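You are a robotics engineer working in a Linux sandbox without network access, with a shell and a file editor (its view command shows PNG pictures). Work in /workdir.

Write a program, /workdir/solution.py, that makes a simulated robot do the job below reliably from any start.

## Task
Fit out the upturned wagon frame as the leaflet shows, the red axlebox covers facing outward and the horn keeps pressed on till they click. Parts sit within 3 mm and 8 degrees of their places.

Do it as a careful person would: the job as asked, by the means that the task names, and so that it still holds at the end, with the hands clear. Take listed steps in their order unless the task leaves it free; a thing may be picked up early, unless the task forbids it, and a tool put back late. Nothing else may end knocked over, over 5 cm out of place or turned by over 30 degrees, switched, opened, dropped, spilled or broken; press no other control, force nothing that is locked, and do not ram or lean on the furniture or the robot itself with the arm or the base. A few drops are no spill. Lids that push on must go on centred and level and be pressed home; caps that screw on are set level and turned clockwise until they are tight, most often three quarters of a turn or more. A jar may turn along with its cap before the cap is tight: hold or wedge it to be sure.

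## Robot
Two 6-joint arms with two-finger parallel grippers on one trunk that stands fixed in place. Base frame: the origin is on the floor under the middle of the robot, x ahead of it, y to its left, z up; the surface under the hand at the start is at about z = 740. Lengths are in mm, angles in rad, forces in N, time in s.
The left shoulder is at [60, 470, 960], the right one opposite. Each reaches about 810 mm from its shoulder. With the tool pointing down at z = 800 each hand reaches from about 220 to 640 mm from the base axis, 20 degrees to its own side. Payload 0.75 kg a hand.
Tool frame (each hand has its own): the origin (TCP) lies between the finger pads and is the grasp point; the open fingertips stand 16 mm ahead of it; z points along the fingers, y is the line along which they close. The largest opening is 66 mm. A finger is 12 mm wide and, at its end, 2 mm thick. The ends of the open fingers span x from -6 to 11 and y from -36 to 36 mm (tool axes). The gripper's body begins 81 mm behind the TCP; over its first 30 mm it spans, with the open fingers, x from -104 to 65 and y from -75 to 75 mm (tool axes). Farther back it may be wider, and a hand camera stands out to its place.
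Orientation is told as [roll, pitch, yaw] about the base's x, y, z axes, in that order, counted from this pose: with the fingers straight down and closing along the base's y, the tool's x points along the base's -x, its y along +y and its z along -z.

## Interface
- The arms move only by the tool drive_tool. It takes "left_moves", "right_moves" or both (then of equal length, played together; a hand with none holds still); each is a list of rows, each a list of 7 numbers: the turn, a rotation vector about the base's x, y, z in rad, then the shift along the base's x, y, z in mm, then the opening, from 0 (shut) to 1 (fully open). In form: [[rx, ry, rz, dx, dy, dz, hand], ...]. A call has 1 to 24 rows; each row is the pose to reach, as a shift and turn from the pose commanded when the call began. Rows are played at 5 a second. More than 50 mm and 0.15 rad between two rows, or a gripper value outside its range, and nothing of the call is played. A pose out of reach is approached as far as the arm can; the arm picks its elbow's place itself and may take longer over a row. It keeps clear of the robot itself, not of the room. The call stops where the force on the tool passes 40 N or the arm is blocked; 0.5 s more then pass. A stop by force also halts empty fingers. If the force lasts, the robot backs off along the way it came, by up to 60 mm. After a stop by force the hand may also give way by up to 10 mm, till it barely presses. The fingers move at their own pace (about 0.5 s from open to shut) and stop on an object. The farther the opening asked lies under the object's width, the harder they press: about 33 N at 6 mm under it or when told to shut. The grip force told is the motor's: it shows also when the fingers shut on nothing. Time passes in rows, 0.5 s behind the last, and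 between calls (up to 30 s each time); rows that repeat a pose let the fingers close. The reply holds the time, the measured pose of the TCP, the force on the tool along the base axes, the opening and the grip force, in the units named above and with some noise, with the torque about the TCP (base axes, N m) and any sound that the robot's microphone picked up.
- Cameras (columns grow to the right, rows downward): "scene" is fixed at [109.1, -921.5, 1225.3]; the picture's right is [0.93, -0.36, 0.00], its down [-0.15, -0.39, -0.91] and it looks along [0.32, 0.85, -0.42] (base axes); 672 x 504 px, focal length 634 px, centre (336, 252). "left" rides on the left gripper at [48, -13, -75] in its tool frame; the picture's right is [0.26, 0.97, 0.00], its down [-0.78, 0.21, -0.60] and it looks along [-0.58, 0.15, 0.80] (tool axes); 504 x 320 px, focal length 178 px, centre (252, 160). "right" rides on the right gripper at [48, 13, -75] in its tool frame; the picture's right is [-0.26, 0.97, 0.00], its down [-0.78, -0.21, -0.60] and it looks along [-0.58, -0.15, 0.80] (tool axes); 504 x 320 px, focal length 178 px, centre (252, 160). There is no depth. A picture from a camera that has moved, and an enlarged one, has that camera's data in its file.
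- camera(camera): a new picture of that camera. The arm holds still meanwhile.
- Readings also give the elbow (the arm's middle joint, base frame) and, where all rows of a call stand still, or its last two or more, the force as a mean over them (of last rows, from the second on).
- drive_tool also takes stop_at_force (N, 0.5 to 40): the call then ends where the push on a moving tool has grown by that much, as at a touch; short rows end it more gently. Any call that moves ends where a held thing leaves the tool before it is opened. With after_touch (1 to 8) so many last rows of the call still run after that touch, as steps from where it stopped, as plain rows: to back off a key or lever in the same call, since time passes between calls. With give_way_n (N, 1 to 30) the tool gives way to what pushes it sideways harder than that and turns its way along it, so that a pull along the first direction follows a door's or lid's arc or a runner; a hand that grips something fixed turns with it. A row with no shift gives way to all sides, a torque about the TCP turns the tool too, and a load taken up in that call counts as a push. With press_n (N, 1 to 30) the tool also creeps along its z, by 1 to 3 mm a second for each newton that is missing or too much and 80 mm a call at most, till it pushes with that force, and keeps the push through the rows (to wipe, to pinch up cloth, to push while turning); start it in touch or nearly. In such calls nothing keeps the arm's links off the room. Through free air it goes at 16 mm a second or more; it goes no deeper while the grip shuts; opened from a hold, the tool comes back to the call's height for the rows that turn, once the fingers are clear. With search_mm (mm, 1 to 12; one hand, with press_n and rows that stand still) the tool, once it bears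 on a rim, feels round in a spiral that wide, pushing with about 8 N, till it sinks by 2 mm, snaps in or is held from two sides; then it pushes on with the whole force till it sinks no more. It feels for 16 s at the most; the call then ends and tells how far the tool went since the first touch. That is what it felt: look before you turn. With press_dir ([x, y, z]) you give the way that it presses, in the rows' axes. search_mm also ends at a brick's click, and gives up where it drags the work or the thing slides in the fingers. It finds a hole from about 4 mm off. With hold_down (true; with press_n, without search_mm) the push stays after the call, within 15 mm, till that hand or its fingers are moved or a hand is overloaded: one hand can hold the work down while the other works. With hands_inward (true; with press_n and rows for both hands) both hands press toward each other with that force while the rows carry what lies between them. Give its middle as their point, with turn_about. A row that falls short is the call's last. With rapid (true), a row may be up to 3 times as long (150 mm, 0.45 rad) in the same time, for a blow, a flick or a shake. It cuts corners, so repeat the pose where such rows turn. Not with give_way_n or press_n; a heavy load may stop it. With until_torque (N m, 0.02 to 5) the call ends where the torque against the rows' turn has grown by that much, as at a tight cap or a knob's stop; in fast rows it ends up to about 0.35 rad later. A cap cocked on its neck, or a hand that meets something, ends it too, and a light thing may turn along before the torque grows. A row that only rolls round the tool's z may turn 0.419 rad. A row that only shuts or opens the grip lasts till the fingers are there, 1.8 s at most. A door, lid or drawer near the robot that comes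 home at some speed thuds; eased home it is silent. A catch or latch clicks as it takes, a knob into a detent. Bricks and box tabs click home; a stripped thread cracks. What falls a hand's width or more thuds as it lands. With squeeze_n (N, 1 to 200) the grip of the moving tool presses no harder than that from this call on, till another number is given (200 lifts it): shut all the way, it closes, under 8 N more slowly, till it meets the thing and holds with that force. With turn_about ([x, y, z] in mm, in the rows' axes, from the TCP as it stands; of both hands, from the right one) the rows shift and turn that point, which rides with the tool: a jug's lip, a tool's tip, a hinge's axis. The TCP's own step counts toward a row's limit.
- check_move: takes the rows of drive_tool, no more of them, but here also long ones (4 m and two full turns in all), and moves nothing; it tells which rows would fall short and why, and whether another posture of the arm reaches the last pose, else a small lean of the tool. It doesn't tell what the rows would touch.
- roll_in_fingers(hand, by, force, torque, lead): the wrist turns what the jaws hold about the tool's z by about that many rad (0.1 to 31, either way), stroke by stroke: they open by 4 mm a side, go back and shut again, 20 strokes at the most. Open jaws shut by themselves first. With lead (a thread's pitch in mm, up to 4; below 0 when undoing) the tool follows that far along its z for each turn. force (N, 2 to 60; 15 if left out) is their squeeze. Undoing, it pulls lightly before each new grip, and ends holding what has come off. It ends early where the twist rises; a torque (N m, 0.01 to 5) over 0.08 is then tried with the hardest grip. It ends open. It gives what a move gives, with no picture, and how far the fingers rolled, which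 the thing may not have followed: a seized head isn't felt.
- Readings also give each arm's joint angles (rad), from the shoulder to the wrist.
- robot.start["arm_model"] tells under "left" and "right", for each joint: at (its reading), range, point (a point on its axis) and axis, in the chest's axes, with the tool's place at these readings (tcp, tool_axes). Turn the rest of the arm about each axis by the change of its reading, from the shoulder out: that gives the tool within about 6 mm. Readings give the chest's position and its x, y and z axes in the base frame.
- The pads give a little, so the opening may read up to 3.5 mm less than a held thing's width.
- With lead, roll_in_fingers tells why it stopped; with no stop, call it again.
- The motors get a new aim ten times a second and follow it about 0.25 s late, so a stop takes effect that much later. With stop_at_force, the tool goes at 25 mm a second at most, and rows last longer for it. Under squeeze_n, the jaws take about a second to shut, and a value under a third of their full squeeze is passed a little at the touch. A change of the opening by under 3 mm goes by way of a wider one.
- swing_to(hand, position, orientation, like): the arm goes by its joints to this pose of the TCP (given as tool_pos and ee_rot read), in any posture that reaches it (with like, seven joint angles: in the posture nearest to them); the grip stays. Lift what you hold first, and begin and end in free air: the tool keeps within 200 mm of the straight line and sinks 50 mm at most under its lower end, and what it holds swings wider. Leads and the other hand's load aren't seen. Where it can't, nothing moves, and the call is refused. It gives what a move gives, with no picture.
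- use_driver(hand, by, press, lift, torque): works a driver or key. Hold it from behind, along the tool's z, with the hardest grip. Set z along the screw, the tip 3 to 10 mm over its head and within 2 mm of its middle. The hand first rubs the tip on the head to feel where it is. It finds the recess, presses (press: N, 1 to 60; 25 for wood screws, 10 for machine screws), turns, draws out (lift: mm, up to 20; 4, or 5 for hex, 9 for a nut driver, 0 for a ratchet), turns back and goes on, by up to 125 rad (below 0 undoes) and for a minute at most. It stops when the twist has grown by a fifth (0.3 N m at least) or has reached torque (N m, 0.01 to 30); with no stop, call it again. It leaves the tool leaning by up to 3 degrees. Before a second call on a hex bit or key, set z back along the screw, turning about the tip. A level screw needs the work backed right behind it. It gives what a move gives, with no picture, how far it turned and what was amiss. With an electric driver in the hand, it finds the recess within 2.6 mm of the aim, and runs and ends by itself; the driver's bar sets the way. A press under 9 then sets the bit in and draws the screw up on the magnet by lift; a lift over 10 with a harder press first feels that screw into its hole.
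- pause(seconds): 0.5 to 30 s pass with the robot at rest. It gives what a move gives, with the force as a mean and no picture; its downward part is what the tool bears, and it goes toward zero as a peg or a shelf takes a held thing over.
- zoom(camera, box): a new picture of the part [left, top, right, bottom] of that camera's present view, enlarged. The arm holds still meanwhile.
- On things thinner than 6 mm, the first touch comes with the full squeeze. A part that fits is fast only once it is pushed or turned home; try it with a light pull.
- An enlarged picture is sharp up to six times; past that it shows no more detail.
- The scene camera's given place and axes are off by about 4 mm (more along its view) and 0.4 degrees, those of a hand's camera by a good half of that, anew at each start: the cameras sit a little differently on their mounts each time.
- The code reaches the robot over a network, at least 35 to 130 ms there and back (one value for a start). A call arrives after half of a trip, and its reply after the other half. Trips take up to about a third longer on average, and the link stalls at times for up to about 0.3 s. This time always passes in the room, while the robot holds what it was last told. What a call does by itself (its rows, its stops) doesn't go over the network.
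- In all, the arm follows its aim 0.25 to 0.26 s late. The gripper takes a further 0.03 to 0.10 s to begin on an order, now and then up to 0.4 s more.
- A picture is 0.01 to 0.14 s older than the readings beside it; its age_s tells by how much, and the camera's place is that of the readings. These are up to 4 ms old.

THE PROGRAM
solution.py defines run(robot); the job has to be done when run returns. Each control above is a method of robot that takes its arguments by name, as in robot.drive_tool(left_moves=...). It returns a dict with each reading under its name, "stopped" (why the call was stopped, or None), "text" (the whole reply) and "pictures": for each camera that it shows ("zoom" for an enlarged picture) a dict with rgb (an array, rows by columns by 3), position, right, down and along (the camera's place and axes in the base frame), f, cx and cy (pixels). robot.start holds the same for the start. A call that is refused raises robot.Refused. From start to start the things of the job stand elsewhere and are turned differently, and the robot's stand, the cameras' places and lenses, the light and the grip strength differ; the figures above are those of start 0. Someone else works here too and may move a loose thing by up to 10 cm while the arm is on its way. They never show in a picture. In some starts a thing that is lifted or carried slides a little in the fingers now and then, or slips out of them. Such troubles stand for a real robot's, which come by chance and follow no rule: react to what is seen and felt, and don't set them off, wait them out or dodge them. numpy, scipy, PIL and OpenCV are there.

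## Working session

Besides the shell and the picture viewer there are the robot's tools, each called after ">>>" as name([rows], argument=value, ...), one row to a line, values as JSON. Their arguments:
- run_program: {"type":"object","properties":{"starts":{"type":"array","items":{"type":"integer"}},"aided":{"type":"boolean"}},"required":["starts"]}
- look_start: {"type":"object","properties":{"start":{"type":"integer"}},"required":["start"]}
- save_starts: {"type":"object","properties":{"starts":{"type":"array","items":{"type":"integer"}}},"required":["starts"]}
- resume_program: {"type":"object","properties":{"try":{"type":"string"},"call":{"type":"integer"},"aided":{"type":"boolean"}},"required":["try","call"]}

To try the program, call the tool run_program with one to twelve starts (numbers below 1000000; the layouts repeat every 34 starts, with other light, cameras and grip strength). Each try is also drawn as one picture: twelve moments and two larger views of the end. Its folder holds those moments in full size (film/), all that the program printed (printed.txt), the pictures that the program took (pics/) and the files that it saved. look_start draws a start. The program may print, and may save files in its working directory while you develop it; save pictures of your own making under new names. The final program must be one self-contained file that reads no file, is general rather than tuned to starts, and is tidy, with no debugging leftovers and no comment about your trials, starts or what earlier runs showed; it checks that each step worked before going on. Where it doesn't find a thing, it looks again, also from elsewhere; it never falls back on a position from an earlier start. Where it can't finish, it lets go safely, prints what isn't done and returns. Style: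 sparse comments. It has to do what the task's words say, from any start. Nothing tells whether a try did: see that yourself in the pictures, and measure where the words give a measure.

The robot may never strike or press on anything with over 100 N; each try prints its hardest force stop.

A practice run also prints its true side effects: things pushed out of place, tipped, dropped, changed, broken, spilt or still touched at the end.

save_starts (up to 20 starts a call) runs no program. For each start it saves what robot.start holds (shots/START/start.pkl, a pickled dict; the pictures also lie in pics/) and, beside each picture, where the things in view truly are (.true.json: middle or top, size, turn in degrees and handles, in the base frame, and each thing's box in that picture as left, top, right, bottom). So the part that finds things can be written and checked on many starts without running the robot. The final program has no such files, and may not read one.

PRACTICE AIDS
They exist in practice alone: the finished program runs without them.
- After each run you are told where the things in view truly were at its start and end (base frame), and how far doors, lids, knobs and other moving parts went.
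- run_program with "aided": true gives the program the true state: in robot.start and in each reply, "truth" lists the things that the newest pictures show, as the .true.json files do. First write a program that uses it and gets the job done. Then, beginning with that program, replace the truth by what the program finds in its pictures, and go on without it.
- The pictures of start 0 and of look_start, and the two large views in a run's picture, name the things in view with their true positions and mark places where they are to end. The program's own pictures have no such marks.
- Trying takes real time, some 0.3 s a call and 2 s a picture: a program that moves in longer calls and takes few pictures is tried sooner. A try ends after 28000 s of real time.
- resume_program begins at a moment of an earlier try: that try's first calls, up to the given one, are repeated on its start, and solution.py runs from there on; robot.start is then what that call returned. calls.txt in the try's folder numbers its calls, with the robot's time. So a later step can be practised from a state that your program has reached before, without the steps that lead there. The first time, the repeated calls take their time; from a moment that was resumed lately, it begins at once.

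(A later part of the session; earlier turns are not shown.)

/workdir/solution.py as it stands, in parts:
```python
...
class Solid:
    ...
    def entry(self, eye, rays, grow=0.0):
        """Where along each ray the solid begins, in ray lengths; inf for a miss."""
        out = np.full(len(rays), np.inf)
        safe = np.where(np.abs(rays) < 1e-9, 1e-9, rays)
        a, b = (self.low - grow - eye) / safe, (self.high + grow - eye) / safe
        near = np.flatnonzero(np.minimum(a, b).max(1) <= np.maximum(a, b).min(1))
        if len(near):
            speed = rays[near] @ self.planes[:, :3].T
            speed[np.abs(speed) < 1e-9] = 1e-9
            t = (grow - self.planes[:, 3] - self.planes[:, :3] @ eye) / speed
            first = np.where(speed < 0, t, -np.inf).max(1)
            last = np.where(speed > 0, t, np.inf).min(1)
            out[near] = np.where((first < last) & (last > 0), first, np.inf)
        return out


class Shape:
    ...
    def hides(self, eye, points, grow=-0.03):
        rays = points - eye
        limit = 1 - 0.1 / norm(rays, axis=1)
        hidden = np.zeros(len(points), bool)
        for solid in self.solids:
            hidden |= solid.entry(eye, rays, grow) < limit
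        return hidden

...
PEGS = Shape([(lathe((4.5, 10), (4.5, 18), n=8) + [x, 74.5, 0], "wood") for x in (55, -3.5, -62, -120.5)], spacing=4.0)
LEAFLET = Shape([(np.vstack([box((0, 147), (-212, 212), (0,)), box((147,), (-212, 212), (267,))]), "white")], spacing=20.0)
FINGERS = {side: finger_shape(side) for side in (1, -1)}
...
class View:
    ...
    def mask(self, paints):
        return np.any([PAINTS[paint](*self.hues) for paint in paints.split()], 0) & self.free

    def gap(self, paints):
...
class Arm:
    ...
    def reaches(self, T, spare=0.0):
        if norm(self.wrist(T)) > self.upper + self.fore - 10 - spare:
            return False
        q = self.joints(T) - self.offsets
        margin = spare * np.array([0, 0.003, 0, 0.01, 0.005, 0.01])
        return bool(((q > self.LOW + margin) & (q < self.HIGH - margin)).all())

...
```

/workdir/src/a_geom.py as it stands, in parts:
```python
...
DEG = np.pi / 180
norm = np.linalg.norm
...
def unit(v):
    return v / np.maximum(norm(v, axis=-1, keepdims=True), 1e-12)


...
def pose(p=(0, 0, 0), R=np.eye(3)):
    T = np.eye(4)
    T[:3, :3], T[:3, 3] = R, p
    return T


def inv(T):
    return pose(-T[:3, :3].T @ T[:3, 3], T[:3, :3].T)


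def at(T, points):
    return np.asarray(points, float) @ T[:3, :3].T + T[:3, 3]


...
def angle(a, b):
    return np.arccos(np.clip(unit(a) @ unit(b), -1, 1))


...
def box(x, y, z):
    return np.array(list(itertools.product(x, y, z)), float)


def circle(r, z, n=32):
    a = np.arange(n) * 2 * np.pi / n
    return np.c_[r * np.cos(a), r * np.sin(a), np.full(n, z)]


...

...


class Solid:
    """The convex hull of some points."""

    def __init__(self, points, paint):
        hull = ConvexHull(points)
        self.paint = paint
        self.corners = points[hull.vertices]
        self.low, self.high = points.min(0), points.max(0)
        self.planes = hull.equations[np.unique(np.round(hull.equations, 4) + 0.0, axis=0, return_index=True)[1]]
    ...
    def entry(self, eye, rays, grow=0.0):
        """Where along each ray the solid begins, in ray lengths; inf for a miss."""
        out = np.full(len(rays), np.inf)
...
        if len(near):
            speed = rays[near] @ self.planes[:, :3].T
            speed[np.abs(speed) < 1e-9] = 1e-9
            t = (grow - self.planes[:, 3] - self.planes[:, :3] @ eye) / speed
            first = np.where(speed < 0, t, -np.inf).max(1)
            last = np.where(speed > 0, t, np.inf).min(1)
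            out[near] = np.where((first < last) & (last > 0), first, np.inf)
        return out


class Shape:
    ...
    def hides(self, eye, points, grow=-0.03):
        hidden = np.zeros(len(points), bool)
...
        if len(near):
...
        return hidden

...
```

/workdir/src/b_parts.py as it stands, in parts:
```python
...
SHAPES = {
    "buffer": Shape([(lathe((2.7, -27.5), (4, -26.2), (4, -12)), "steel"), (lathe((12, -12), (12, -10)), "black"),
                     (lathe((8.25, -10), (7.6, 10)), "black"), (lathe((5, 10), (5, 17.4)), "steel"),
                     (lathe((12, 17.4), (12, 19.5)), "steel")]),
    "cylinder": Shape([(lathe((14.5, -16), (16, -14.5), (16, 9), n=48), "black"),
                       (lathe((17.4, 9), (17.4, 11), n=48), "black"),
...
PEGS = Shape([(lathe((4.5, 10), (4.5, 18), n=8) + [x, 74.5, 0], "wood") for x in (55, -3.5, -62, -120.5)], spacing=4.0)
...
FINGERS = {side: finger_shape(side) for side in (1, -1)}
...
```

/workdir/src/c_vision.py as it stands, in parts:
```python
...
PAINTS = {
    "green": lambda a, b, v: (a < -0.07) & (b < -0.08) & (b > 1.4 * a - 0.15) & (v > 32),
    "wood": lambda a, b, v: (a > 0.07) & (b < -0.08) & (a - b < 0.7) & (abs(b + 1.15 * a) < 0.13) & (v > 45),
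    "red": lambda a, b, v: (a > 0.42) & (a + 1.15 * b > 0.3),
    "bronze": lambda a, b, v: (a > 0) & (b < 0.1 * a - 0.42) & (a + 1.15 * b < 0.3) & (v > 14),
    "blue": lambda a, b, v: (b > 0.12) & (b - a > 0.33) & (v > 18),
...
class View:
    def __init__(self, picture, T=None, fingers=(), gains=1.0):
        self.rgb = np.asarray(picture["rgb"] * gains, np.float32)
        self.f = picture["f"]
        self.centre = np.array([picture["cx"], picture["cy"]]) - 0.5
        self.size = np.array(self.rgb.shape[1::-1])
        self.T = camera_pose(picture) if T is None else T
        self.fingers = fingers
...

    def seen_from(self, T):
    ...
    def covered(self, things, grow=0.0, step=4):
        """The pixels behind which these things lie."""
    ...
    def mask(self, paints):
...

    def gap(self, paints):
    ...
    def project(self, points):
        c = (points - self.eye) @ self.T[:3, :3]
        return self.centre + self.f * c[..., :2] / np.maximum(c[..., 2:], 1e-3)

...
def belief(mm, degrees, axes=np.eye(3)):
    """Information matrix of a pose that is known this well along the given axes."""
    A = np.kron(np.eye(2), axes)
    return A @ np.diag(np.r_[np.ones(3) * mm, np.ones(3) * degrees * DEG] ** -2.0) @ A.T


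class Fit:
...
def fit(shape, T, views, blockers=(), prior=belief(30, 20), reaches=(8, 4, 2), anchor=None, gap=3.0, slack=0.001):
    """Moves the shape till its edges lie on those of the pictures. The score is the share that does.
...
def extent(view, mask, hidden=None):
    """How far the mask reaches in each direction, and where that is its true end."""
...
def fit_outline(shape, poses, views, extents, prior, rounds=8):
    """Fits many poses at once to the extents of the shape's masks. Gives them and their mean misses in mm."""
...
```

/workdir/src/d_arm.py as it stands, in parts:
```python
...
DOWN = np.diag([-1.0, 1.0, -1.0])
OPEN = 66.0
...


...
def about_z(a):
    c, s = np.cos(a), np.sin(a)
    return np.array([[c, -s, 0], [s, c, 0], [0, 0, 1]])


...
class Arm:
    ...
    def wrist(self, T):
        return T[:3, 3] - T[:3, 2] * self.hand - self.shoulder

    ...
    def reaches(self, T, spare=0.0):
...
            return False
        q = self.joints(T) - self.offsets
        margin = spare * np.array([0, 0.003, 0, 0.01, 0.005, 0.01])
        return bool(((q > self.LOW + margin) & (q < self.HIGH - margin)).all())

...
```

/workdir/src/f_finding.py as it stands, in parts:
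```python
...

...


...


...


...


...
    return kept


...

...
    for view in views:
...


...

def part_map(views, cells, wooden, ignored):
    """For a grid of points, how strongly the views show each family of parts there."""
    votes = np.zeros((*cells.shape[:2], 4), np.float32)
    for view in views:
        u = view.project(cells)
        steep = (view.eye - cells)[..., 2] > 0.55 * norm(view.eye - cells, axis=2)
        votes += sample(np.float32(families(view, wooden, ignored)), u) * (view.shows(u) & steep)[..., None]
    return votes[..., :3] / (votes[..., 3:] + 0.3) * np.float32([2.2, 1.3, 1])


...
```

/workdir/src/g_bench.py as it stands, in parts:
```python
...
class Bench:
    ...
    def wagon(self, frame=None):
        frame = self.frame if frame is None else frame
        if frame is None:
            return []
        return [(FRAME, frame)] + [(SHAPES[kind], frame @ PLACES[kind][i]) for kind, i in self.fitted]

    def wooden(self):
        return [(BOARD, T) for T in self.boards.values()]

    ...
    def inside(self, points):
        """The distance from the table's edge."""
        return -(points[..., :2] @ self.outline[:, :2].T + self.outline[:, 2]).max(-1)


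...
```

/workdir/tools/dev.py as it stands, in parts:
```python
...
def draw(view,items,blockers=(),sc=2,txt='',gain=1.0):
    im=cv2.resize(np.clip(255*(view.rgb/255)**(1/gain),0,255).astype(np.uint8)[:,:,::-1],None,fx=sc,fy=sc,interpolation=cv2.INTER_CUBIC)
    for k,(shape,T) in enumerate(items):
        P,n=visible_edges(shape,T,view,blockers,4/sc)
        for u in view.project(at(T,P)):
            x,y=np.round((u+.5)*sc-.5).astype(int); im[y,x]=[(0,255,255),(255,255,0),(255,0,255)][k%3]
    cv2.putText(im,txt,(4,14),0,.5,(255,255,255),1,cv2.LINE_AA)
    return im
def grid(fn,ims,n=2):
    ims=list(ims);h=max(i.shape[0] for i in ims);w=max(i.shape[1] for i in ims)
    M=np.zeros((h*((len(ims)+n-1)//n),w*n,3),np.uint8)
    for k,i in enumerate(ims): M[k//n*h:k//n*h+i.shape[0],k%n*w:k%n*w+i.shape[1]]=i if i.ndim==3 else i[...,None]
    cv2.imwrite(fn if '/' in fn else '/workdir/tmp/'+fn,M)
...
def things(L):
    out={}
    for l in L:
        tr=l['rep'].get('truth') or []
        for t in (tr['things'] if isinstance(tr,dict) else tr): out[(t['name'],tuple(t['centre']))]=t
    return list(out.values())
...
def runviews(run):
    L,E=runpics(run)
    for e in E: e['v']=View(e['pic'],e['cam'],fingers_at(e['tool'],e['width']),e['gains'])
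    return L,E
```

View /workdir/tmp/a.png

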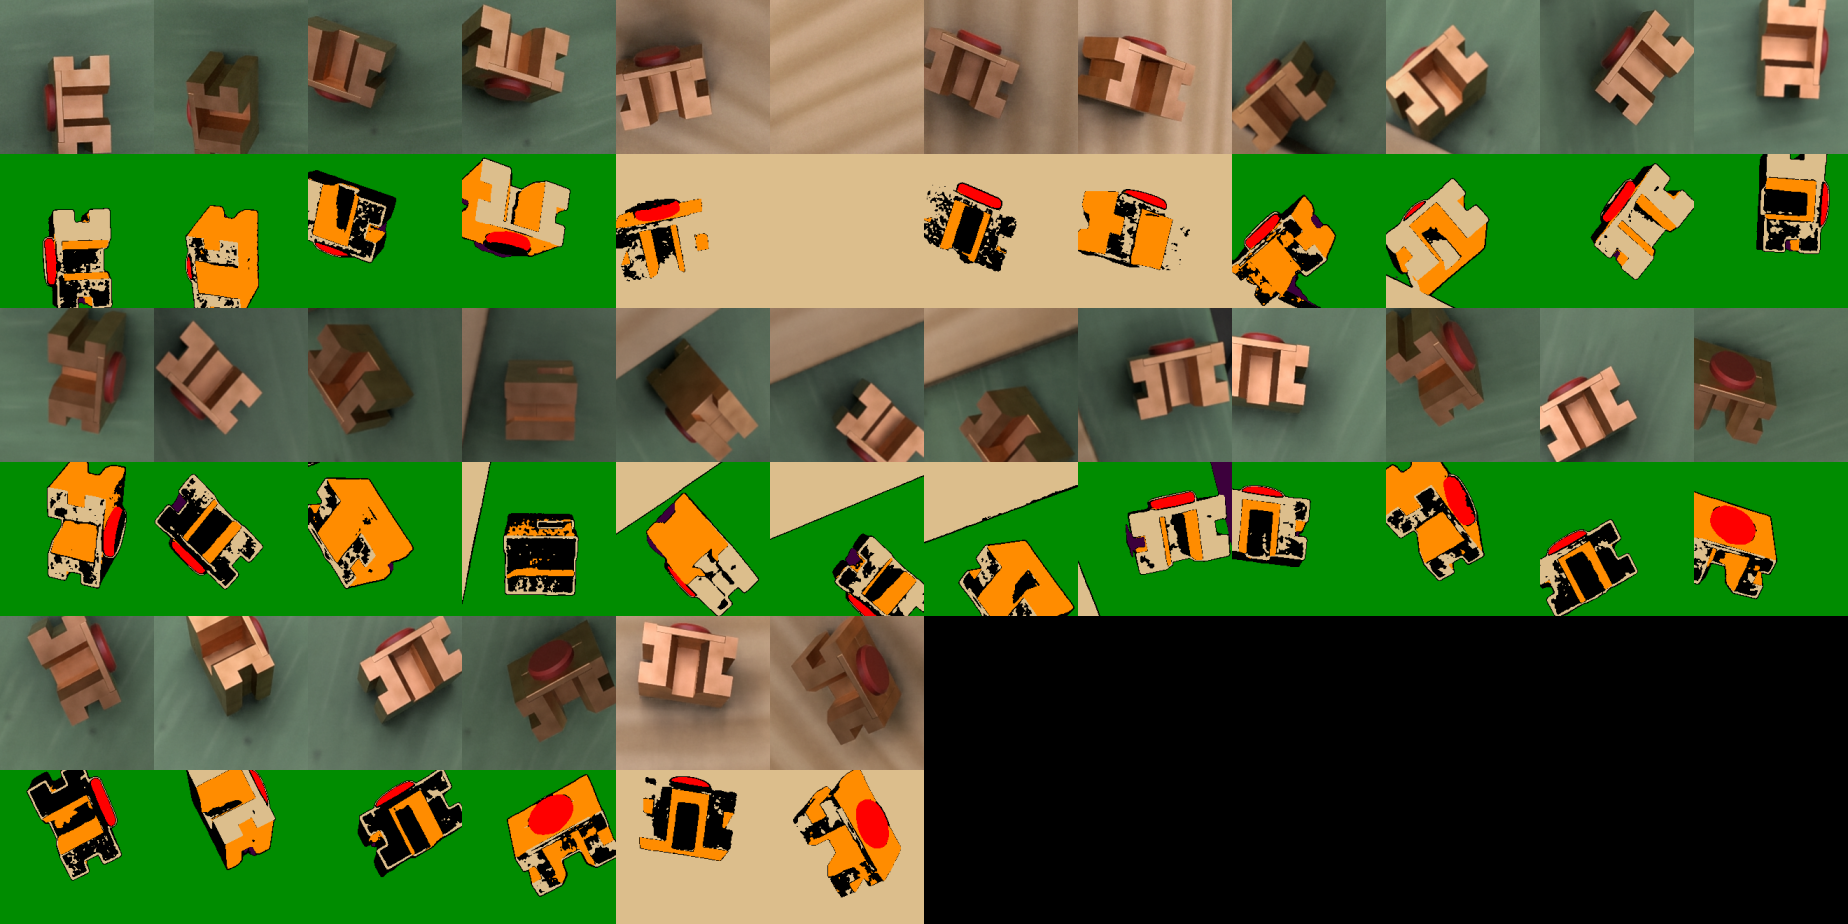

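```bash
cd /workdir && python - <<'E'
s=open('src/d_arm.py').read()
s=s.replace('''        if norm(self.wrist(T)) > self.upper + self.fore - 10 - spare:
            return False''','''        wrist = self.wrist(T)
        if norm(wrist) > self.upper + self.fore - 10 - spare or wrist[0] + self.shoulder[0] < TRUNK:
            return False''').replace("OPEN = 66.0\n","OPEN = 66.0\nTRUNK = 215.0\n")
open('src/d_arm.py','w').write(s)
s=open('src/b_parts.py').read()
s=s.replace("box((0, 147), (-212, 212), (0,))","box((0, 230), (-212, 212), (0,))")
open('src/b_parts.py','w').write(s)
s=open('src/f_finding.py').read()
i=s.index('def families');j=s.index('def part_map')
s=s[:i]+'''FAMILIES = (("spring",), ("axlebox",), ("keep", "cylinder", "buffer"))


def families(view, wooden, ignored, grow=3.0):
    """The pixels that look like each family of parts, and last those that could show one."""
    a, b, _ = view.hues
    wood, redness = view.mask("wood"), a + 0.85 * b
    usual = np.median(redness[wood]) if wood.mean() > 0.15 else 0.03
    shiny = (redness > usual + 0.045) & (a > 0.2) & (b < -0.12) | wood & ~view.covered(wooden, 4.0)
    masks = np.dstack([view.mask("blue"), view.mask("bronze") | shiny, view.mask("black grey white"), view.free])
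    return masks & (view.free & ~view.covered(ignored, grow))[..., None]


def blob(view, mask, point, radius):
    """The part of the mask that hangs together near the point."""
    middle = view.project(point)
    scale = norm(view.project(point + view.T[:3, 0]) - middle)
    y, x = np.indices(mask.shape)
    away = np.hypot(x - middle[0], y - middle[1]) / scale
    mask = cv2.morphologyEx(np.uint8(mask), cv2.MORPH_OPEN, np.ones((3, 3))) > 0
    joined = cv2.dilate(np.uint8(mask), np.ones((int(2.5 * scale) + 1,) * 2))
    _, labels = cv2.connectedComponents(joined)
    weights = np.bincount(labels[mask], np.exp(-(away[mask] / radius) ** 2), 1)
    return mask & (labels == weights.argmax()) & (weights.max() > 4 * scale ** 2)


def likeness(kind, T):
    """Numbers that are equal for poses in which a part looks the same."""
    x, y, z = T[:3, :3].T
    either = {"spring": z, "wheelset": z, "keep": x}.get(kind, 0 * z)
    return np.r_[np.outer(either, either).ravel(), z * (kind not in ("spring", "wheelset")), y * (kind == "axlebox")]


def distinct(kind, poses, apart):
    marks, kept = np.array([likeness(kind, T) for T in poses]), []
    for i in range(len(poses)):
        if (norm(marks[kept] - marks[i], axis=1) > apart).all():
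            kept.append(i)
    return kept


CUBE = Rotation.create_group("O").as_matrix()
RESTING = {kind: poses[distinct(kind, poses, 0.1)] for kind in SHAPES
           for poses in [np.array([pose(R=about_z(a * DEG) @ R) for R in CUBE for a in (0, 22, 45, 68)])]}
COVER = circle(3.5, 10.65, 8)[:, [0, 2, 1]] + Z


def cover_agrees(T, views, blockers=()):
    """From -1 to 1: whether the red in the pictures is where this pose of an axlebox has its cover."""
    cover, hits, total = SHAPES["axlebox"].solids[2], 0, 30
    for view in views:
        y, x = np.nonzero(view.mask("red")[::2, ::2])
        eye, rays = at(inv(T), view.eye), view.rays(2 * np.c_[x, y]) @ T[:3, :3]
        near = rays[norm(np.cross(unit(rays), eye), axis=1) < 17]
        hits += 2 * np.isfinite(cover.entry(eye, near, 0.7)).sum() - len(near)
        total += len(near)
    return hits / total


def locate(kinds, views, point, wooden, others):
    """The kind and pose of the part that the views show near the point, and a score."""
    family = next(i for i, members in enumerate(FAMILIES) if kinds[0] in members)
    extents = []
    for view in views:
        masks = families(view, wooden, others, 1.0)
        mask = masks[..., family] | masks[..., 3] & view.mask("red") & (family == 1)
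        extents.append(extent(view, blob(view, mask, point, 12), ~masks[..., 3]))
    if min(valid.mean() for _, valid in extents) < 0.3:
        return None, Fit(pose(point))
    options = []
    for kind in kinds:
        poses = RESTING[kind].copy()
        poses[:, :3, 3] = point
        poses, misses = fit_outline(SHAPES[kind], poses, views, extents, belief(15, 12))
        order = np.argsort(misses)
        options += [(misses[i], kind, poses[i]) for i in order[distinct(kind, poses[order], 0.25)]]
    if family == 1:
        options = [(miss + 0.5 - 0.5 * cover_agrees(T, views), kind, T) for miss, kind, T in options]
    options.sort(key=lambda option: option[0])
    if family == 0:
        return "spring", Fit(options[0][2], 1 - options[0][0])
    results = []
    for miss, kind, T in options[:8]:
        if miss < options[0][0] + 0.6:
            found = fit(SHAPES[kind], T, views, [(*other, 0.5) for other in others], reaches=(10, 6, 4, 2), slack=0.2, gap=4)
            found.score += 0.15 * (cover_agrees(found.T, views) - 1) if family == 1 else 0
            results.append((kind, found))
    locate.results = results
    return max(results, key=lambda result: result[1].score)


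'''+s[j:]
s=s.replace("def cover_agrees(T, views, blockers=()):","def cover_agrees(T, views):").replace("COVER = circle(3.5, 10.65, 8)[:, [0, 2, 1]] + Z\n","")
open('src/f_finding.py','w').write(s)
s=open('src/c_vision.py').read()
s=s.replace('''        return np.any([PAINTS[paint](*self.hues) for paint in paints.split()], 0) & self.free
''','''        if paints not in self.masks:
            self.masks[paints] = np.any([PAINTS[paint](*self.hues) for paint in paints.split()], 0) & self.free
        return self.masks[paints]
''').replace("        self.gaps = {}\n","        self.masks, self.gaps = {}, {}\n")
open('src/c_vision.py','w').write(s)
s=open('src/a_geom.py').read()
s=s.replace('''        rays = points - eye
        limit = 1 - 0.1 / norm(rays, axis=1)
        hidden = np.zeros(len(points), bool)
        for solid in self.solids:
            hidden |= solid.entry(eye, rays, grow) < limit
        return hidden''','''        hidden = np.zeros(len(points), bool)
        near = crossing(self.low - grow, self.high + grow, eye, points - eye)
        if len(near):
            rays = points[near] - eye
            first = np.min([solid.entry(eye, rays, grow) for solid in self.solids], 0)
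            hidden[near] = first < 1 - 0.1 / norm(rays, axis=1)
        return hidden''')
s=s.replace('''        safe = np.where(np.abs(rays) < 1e-9, 1e-9, rays)
        a, b = (self.low - grow - eye) / safe, (self.high + grow - eye) / safe
        near = np.flatnonzero(np.minimum(a, b).max(1) <= np.maximum(a, b).min(1))
''','''        near = crossing(self.low - grow, self.high + grow, eye, rays)
''').replace('''class Solid:''','''def crossing(low, high, eye, rays):
    """The indices of the rays that pass through a box."""
    rays = np.where(np.abs(rays) < 1e-9, 1e-9, rays)
    a, b = (low - eye) / rays, (high - eye) / rays
    return np.flatnonzero(np.minimum(a, b).max(1) <= np.maximum(a, b).min(1))


class Solid:''')
open('src/a_geom.py','w').write(s)
E
cat > tools/loc1.py <<'E'
exec(open('/workdir/tools/dev.py').read())
ims=[]
for n in map(int,sys.argv[1:]):
    L,E=runviews(f'018_start{n}'); B=Bench(); B.__dict__.update(pickle.load(open(f'runs/018_start{n}/B.pkl','rb'))); TR=things(L); G={}
    for e in E:
        if e['tag']: G.setdefault(e['tag'][0],[]).append(e)
    done=[]
    for i,es in G.items():
        _,p,f=es[0]['tag']; V=[e['v'] for e in es]
        if f==3 or len(V)<2 or B.inside(p)<15 or p[0]>800 or (p[1]>170 and p[0]>440): continue
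        t=time.time(); kind,F=locate(FAMILIES[f],V,p,B.wooden(),B.wagon()+[(LEAFLET,B.leaflet)]); t=time.time()-t
        if kind is None: print(n,i,'none',f,p);continue
        c=at(F.T,(SHAPES[kind].low+SHAPES[kind].high)/2); tr=min(TR,key=lambda t:norm(t['centre']-c))
        sc=sorted([r[1].score for r in locate.results if r[0]!=kind or norm(likeness(kind,r[1].T)-likeness(kind,F.T))>.3])[-1:] if f else []
        if any(norm(c-d)<1 for d in done): continue
        done.append(c)
        print(n,i,kind[:3],'%.2f'%F.score,np.round(sc,2),'tilt %.0f'%(angle(F.T[:3,2],Z)/DEG),*((tr['tilt'],'dz%.1f'%(c-tr['centre'])[2]) if norm(tr['centre']-c)<20 else ('z%.1f'%c[2],)),'%.1fs'%t,end=' | ')
        if F.score<.62 or (sc and F.score-sc[0]<.08): ims+=[draw(v,[(SHAPES[kind],F.T)],sc=1,txt=f'{n} {i}',gain=1.4)[:,92:412] for v in V]
    print()
if ims:grid('a.png',ims,6)
E
OMP_NUM_THREADS=1 python tools/loc1.py 0 2 8 10 15
```

```text
0 8 kee 0.43 [0.39] tilt 156 90 dz1.3 0.2s | 0 10 buf 0.76 [0.41] tilt 90 90 dz-0.7 0.3s | 0 12 kee 0.41 [0.39] tilt 168 90 dz3.0 0.2s | 0 14 buf 0.75 [0.44] tilt 90 90 dz-0.8 0.3s | 0 15 axl 0.87 [0.62] tilt 0 0 dz1.1 0.1s | 0 17 spr 0.88 [] tilt 178 0 dz2.4 0.0s | 0 18 axl 0.86 [0.43] tilt 0 0 dz1.2 0.2s | 0 20 kee 0.93 [0.82] tilt 179 z745.2 0.2s | 0 21 cyl 0.67 [0.44] tilt 1 0 dz-2.0 0.1s | 0 22 spr 0.82 [] tilt 90 90 dz0.3 0.1s | 0 24 none 1 [ 349. -283.  758.]
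0 25 spr 0.81 [] tilt 179 0 dz-0.2 0.0s | 0 26 axl 0.80 [0.61] tilt 1 0 dz-0.2 0.2s | 0 27 kee 0.88 [0.82] tilt 179 z745.3 0.2s | 0 29 spr 0.53 [] tilt 179 0 dz-0.5 0.0s | 0 31 kee 0.87 [0.77] tilt 158 z751.5 0.2s | 0 34 kee 0.95 [0.86] tilt 180 z742.6 0.2s | Traceback (most recent call last):
  File "/workdir/tools/loc1.py", line 4, in <module>
    L,E=runviews(f'018_start{n}'); B=Bench(); B.__dict__.update(pickle.load(open(f'runs/018_start{n}/B.pkl','rb'))); TR=things(L); G={}
                                                                            ~~~~^^^^^^^^^^^^^^^^^^^^^^^^^^^^^^^^^
FileNotFoundError: [Errno 2] No such file or directory: 'runs/018_start2/B.pkl'
```

```bash
cd /workdir && wc -l src/*.py exp/*.py tools/*.py && cat src/a_geom.py src/b_parts.py
```

```text
   197 src/a_geom.py
   111 src/b_parts.py
   273 src/c_vision.py
   195 src/d_arm.py
    46 src/e_calibration.py
   179 src/f_finding.py
    59 src/g_bench.py
   157 src/h_worker.py
    41 exp/base.py
    16 exp/e1.py
    16 exp/e10.py
    30 exp/e2.py
    39 exp/e3.py
    30 exp/e4.py
    16 exp/e5.py
     6 exp/e6.py
    13 exp/e7.py
    17 exp/e8.py
    18 exp/e9.py
    26 exp/log.py
    33 tools/cal1.py
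    25 tools/cal2.py
    29 tools/cal3.py
    28 tools/cal4.py
    34 tools/cal5.py
    11 tools/cmds.py
    99 tools/dev.py
    24 tools/kin.py
    20 tools/layouts.py
    20 tools/loc1.py
    40 tools/m2.py
    24 tools/m3.py
    45 tools/m4.py
    26 tools/m_fing.py
    36 tools/m_frame.py
    50 tools/m_parts.py
    13 tools/mont.py
    20 tools/plot.py
  2062 total
import copy
import itertools
from functools import cached_property

import cv2
import numpy as np
from scipy import ndimage
from scipy.optimize import least_squares
from scipy.spatial import ConvexHull
from scipy.spatial.transform import Rotation

# ---------------------------------------------------------------- poses

X, Y, Z = np.eye(3)
DEG = np.pi / 180
norm = np.linalg.norm
RANDOM = np.random.default_rng(0)


def unit(v):
    return v / np.maximum(norm(v, axis=-1, keepdims=True), 1e-12)


def rot(vector):
    return cv2.Rodrigues(np.asarray(vector, float))[0]


def rotvec(R):
    return Rotation.from_matrix(R).as_rotvec()


def pose(p=(0, 0, 0), R=np.eye(3)):
    T = np.eye(4)
    T[:3, :3], T[:3, 3] = R, p
    return T


def inv(T):
    return pose(-T[:3, :3].T @ T[:3, 3], T[:3, :3].T)


def at(T, points):
    return np.asarray(points, float) @ T[:3, :3].T + T[:3, 3]


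def shifted(T, by):
    return pose(T[:3, 3] + by, T[:3, :3])


def moved(T, step):
    """T shifted by step[:3] and turned about its own origin by step[3:]."""
    return pose(T[:3, 3] + step[:3], rot(step[3:]) @ T[:3, :3])


def step_to(A, B):
    return np.r_[B[:3, 3] - A[:3, 3], rotvec(B[:3, :3] @ A[:3, :3].T)]


def wrap(a):
    return (a + np.pi) % (2 * np.pi) - np.pi


def heading(v):
    return np.arctan2(v[1], v[0])


def angle(a, b):
    return np.arccos(np.clip(unit(a) @ unit(b), -1, 1))


# ---------------------------------------------------------------- shapes

def box(x, y, z):
    return np.array(list(itertools.product(x, y, z)), float)


def circle(r, z, n=32):
    a = np.arange(n) * 2 * np.pi / n
    return np.c_[r * np.cos(a), r * np.sin(a), np.full(n, z)]


def lathe(*profile, n=32):
    return np.vstack([circle(r, z, n) for r, z in profile])


def crossing(low, high, eye, rays):
    """The indices of the rays that pass through a box."""
    rays = np.where(np.abs(rays) < 1e-9, 1e-9, rays)
    a, b = (low - eye) / rays, (high - eye) / rays
    return np.flatnonzero(np.minimum(a, b).max(1) <= np.maximum(a, b).min(1))


class Solid:
    """The convex hull of some points."""

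    def __init__(self, points, paint):
        hull = ConvexHull(points)
        self.paint = paint
        self.corners = points[hull.vertices]
        self.low, self.high = points.min(0), points.max(0)
        self.planes = hull.equations[np.unique(np.round(hull.equations, 4) + 0.0, axis=0, return_index=True)[1]]
        self.faces = points[hull.simplices]
        self.edges = []
        for i, (corners, neighbours) in enumerate(zip(hull.simplices, hull.neighbors)):
            for k, j in enumerate(neighbours):
                n1, n2 = hull.equations[[i, j], :3]
                if i < j and n1 @ n2 < 0.99999:
                    self.edges.append((*points[np.delete(corners, k)], n1, n2))

    def distance(self, points):
        return (points @ self.planes[:, :3].T + self.planes[:, 3]).max(1)

    def entry(self, eye, rays, grow=0.0):
        """Where along each ray the solid begins, in ray lengths; inf for a miss."""
        out = np.full(len(rays), np.inf)
        near = crossing(self.low - grow, self.high + grow, eye, rays)
        if len(near):
            speed = rays[near] @ self.planes[:, :3].T
            speed[np.abs(speed) < 1e-9] = 1e-9
            t = (grow - self.planes[:, 3] - self.planes[:, :3] @ eye) / speed
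            first = np.where(speed < 0, t, -np.inf).max(1)
            last = np.where(speed > 0, t, np.inf).min(1)
            out[near] = np.where((first < last) & (last > 0), first, np.inf)
        return out


class Shape:
    """Convex solids, with points along all edges that a camera may see."""

    def __init__(self, solids, loops=(), spacing=0.5):
        self.solids = [Solid(np.asarray(points, float), paint) for points, paint in solids]
        self.corners = np.vstack([s.corners for s in self.solids])
        self.hull = self.corners[ConvexHull(self.corners).vertices]
        self.low, self.high = self.hull.min(0), self.hull.max(0)
        edges = [(*e, k) for k, s in enumerate(self.solids) for e in s.edges]
        edges += [(a, b, n, n, -1) for loop, n in loops for a, b in zip(loop, np.roll(loop, 1, 0))]
        a, b, n1, n2, owner = (np.array(column) for column in zip(*edges))
        count = np.ceil(norm(b - a, axis=1) / spacing).astype(int)
        e = np.repeat(np.arange(len(a)), count)
        part = np.concatenate([(np.arange(n) + 0.5) / n for n in count])
        P, along = a[e] + (b - a)[e] * part[:, None], unit(b - a)[e]
        keep = (owner[e] < 0) | ~self._seams(P, along, n1[e], n2[e], owner[e])
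        e = e[keep]
        self.P, self.along, self.n1, self.n2, self.owner = P[keep], along[keep], n1[e], n2[e], owner[e]
        self.length = (norm(b - a, axis=1) / count)[e]
        self.round = ((self.n1 * self.n2).sum(1) > 0.94) & (self.owner >= 0)
        self.rank = np.arange(len(e)) * 0.618034 % 1

    def _seams(self, P, along, n1, n2, owner):
        """Edge points that are buried, or where a face runs on flush in the same paint."""
        seam = np.zeros(len(P), bool)
        paints = np.array([s.paint for s in self.solids])[owner]
        for k, solid in enumerate(self.solids):
            near = np.flatnonzero((owner != k) & ((P > solid.low - 0.1) & (P < solid.high + 0.1)).all(1))
            seam[near] |= solid.distance(P[near] + 0.02 * unit(n1[near] + n2[near])) < 0
            for n, other in ((n1[near], n2[near]), (n2[near], n1[near])):
                on = np.cross(n, along[near])
                beyond = P[near] + 0.05 * on * np.sign((on * other).sum(1))[:, None]
                flush = (solid.distance(beyond - 0.01 * n) < 0) & (solid.distance(beyond + 0.01 * n) > 0)
                seam[near] |= flush & (paints[near] == solid.paint)
        return seam

    def outline(self, eye):
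        """Edge points turned toward the eye: indices and places."""
        to_eye = eye - self.P
        f1, f2 = (to_eye * self.n1).sum(1) > 0, (to_eye * self.n2).sum(1) > 0
        i = np.flatnonzero(np.where(self.round, f1 != f2, f1 | f2))
        return i, self.P[i]

    def hides(self, eye, points, grow=-0.03):
        hidden = np.zeros(len(points), bool)
        near = crossing(self.low - grow, self.high + grow, eye, points - eye)
        if len(near):
            rays = points[near] - eye
            first = np.min([solid.entry(eye, rays, grow) for solid in self.solids], 0)
            hidden[near] = first < 1 - 0.1 / norm(rays, axis=1)
        return hidden

    def skin(self, spacing):
        """Points all over the surface."""
        points = [self.corners]
        for a, b, c in np.vstack([solid.faces for solid in self.solids]):
            n = int(1.5 * max(norm(b - a), norm(c - a), norm(c - b)) / spacing) + 1
            i, j = np.triu_indices(n + 1)
            points.append(a + np.outer(i / n, b - a) + np.outer((j - i) / n, c - a))
        points = np.vstack(points)
        return points[np.unique(np.round(points / spacing), axis=0, return_index=True)[1]]

    def distance(self, points, reach=30.0):
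        out = np.full(len(points), reach)
        for solid in self.solids:
            gap = norm(np.maximum(0, np.maximum(solid.low - points, points - solid.high)), axis=1)
            near = np.flatnonzero(gap < np.maximum(out, 1e-6))
            if len(near):
                d = solid.distance(points[near])
                out[near] = np.minimum(out[near], np.where(gap[near] > 0, np.maximum(d, gap[near]), d))
        return out
# ---------------------------------------------------------------- the kit and the gripper, in mm

SIGNS = list(itertools.product((1, -1), repeat=2))
AXLE, SIDE, END = 65.0, 66.0, 125.0


def frame_shape():
    solids = [(box((-END, END), (-78, 78), (0, 6)), "wood"), (lathe((20.4, 6), (20.4, 15)), "grey")]
    loops = [(circle(16.4, 15.01), Z)]
    for s in (1, -1):
        solids += [(box((s * 113, s * END), (-78, 78), (6, 34)), "red"),
                   (box((-113, 113), (s * 59, s * 73), (6, 22)), "grey"),
                   (box((s * 24, s * 30), (-59, 59), (6, 15)), "grey"),
                   (box((s * END, s * 142), (-2, 2), (8, 22)), "black")]
    for s, t in SIGNS:
        seat = np.array([s * AXLE, t * SIDE, 0])
        solids.append((lathe((3.7, 22), (3.7, 28.8), (2.5, 30), n=20) + seat, "steel"))
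        loops += [(circle(r, 0)[:, [2, 0, 1]] + [s * (END + 0.05), t * 44, 20], s * X) for r in (5.7, 9.2)]
        for k in (1, -1):
            horn = [box((k * 10.4, k * 18), (-2, 2), (22, 65.5)), box((k * 11.6, k * 16.8), (-0.8, 0.8), (68,))]
            stay = [box((k * 18, k * 36.1), (-1.55, 1.55), (22,)), box((k * 18,), (-1.55, 1.55), (52,))]
            solids += [(np.vstack(horn) + seat, "grey"), (np.vstack(stay) + seat, "grey")]
    return Shape(solids, loops, spacing=1.0)


def axlebox_shape():
    solids = [(box((-3.35, 3.35), (-8, 8), (-10, -1.2)), "bronze"),
              (box((-5.55, 5.55), (6.2, 8), (-1.2, 10)), "bronze"),
              (lathe((6.4, 8), (6.4, 9.6), (5.7, 10.6))[:, [0, 2, 1]] + Z, "red")]
    for s in (1, -1):
        cheek = [box((s * 3.35, s * 10), (-8, 8), (-10, 6.4)), box((s * 5.55, s * 10), (-8, 8), (10,))]
        solids.append((np.vstack(cheek), "bronze"))
    for s, t in SIGNS:
        lip = [box((s * 10, s * 13.5), (t * 2.45, t * 8), (-7.5, 10)), box((s * 10, s * 13.5), (t * 3.9, t * 8), (-10,))]
        solids.append((np.vstack(lip), "bronze"))
    return Shape(solids)


def wheelset_shape():
    solids, loops = [(lathe((6, -41.7), (6, 41.7)), "steel")], []
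    for s in (1, -1):
        solids += [(lathe((31.3, s * 41.7), (31.3, s * 43.2), n=64), "steel"),
                   (lathe((29.2, s * 43.2), (28.4, s * 50.4), n=64), "wheel"),
                   (lathe((6, s * 50.4), (6, s * 56.4)), "steel"),
                   (lathe((2.9, s * 56.4), (2.9, s * 70.8), n=20), "steel")]
        loops += [(circle(24.8, s * 41.69, 64), -s * Z), (circle(24.8, s * 50.41, 64), s * Z)]
    return Shape(solids, loops, spacing=1.0)


def finger_shape(side):
    def section(x, y, z):
        return box(x, np.array(y) * side, (z,))

    tip, neck = section((-1.6, 8.46), (0, 1.46), 16), section((-21.25, 18.82), (5.5, 26.1), -38)
    bulge = [section((-24, 27), (6, 28), -43), section((-29, 30), (7, 29), -52), section((-25, 25), (8, 29), -63)]
    return Shape([(np.vstack([tip, neck]), "black"), (np.vstack([neck, *bulge]), "black"),
                  (box((-22, 22), (8 * side, 29 * side), (-80, -63)), "black")], spacing=0.7)


FRAME = frame_shape()
SHAPES = {
    "buffer": Shape([(lathe((2.7, -27.5), (4, -26.2), (4, -12)), "steel"), (lathe((12, -12), (12, -10)), "black"),
                     (lathe((8.25, -10), (7.6, 10)), "black"), (lathe((5, 10), (5, 17.4)), "steel"),
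                     (lathe((12, 17.4), (12, 19.5)), "steel")]),
    "cylinder": Shape([(lathe((14.5, -16), (16, -14.5), (16, 9), n=48), "black"),
                       (lathe((17.4, 9), (17.4, 11), n=48), "black"),
                       (lathe((15, 11), (15, 15), (2.5, 18)), "black"), (lathe((2.5, 18), (2.5, 26), n=20), "steel")]),
    "spring": Shape([(lathe((5.4, -8.7), (5.9, -8), (5.9, 8), (5.4, 8.7), n=24), "blue")]),
    "axlebox": axlebox_shape(),
    "wheelset": wheelset_shape(),
    "keep": Shape([(box((-22, 22), (-6, 6), (-6, 6)), "black")]
                  + [(lathe((3.1, 6), (3.1, 7.2), (2.4, 8.1), n=6) + s * 14.4 * X, "steel") for s in (1, -1)]),
}
BOARD = Shape([(box((-150, 150), (-110, 110), (0, 10)), "wood")], spacing=2.0)
PEGS = Shape([(lathe((4.5, 10), (4.5, 18), n=8) + [x, 74.5, 0], "wood") for x in (55, -3.5, -62, -120.5)], spacing=4.0)
LEAFLET = Shape([(np.vstack([box((0, 230), (-212, 212), (0,)), box((147,), (-212, 212), (267,))]), "white")], spacing=20.0)
FINGERS = {side: finger_shape(side) for side in (1, -1)}
PALM = Shape([(box((-33, 33), (-76, 76), (-110, -79)), "black"), (box((-40, 26), (-28, 28), (-215, -110)), "black"),
              (box((33, 66), (-27, 27), (-98, -72)), "black"), (box((-114, -40), (-23, 23), (-150, -100)), "black")],
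             spacing=4.0)


def places(kind):
    """Where the parts of a kind end, in the frame's axes."""
    if kind == "buffer":
        return [pose((s * (END + 12), t * 44, 20), rot(s * 90 * DEG * Y)) for s, t in SIGNS]
    if kind == "cylinder":
        return [pose((0, 0, 22))]
    if kind == "wheelset":
        return [pose((s * AXLE, 0, 51.7), rot(90 * DEG * X)) for s in (1, -1)]
    height = {"spring": 31, "axlebox": 50, "keep": 67}[kind]
    return [pose((s * AXLE, t * SIDE, height), rot((t < 0) * np.pi * Z)) for s, t in SIGNS]


PLACES = {kind: places(kind) for kind in SHAPES}


def fingers_at(T, width):
    return [(shape, T @ pose(side * width / 2 * Y)) for side, shape in FINGERS.items()]




FINGER_SKINS = {side: np.vstack([fine[fine[:, 2] > -12], coarse[coarse[:, 2] <= -12]])
                for side, shape in FINGERS.items() for fine, coarse in [(shape.skin(2.5), shape.skin(5))]}
PALM_SKIN = PALM.skin(12)
SKINS = {kind: shape.skin(5) for kind, shape in SHAPES.items()}


def hand_skin(width):
    return np.vstack([PALM_SKIN] + [skin + side * width / 2 * Y for side, skin in FINGER_SKINS.items()])
```

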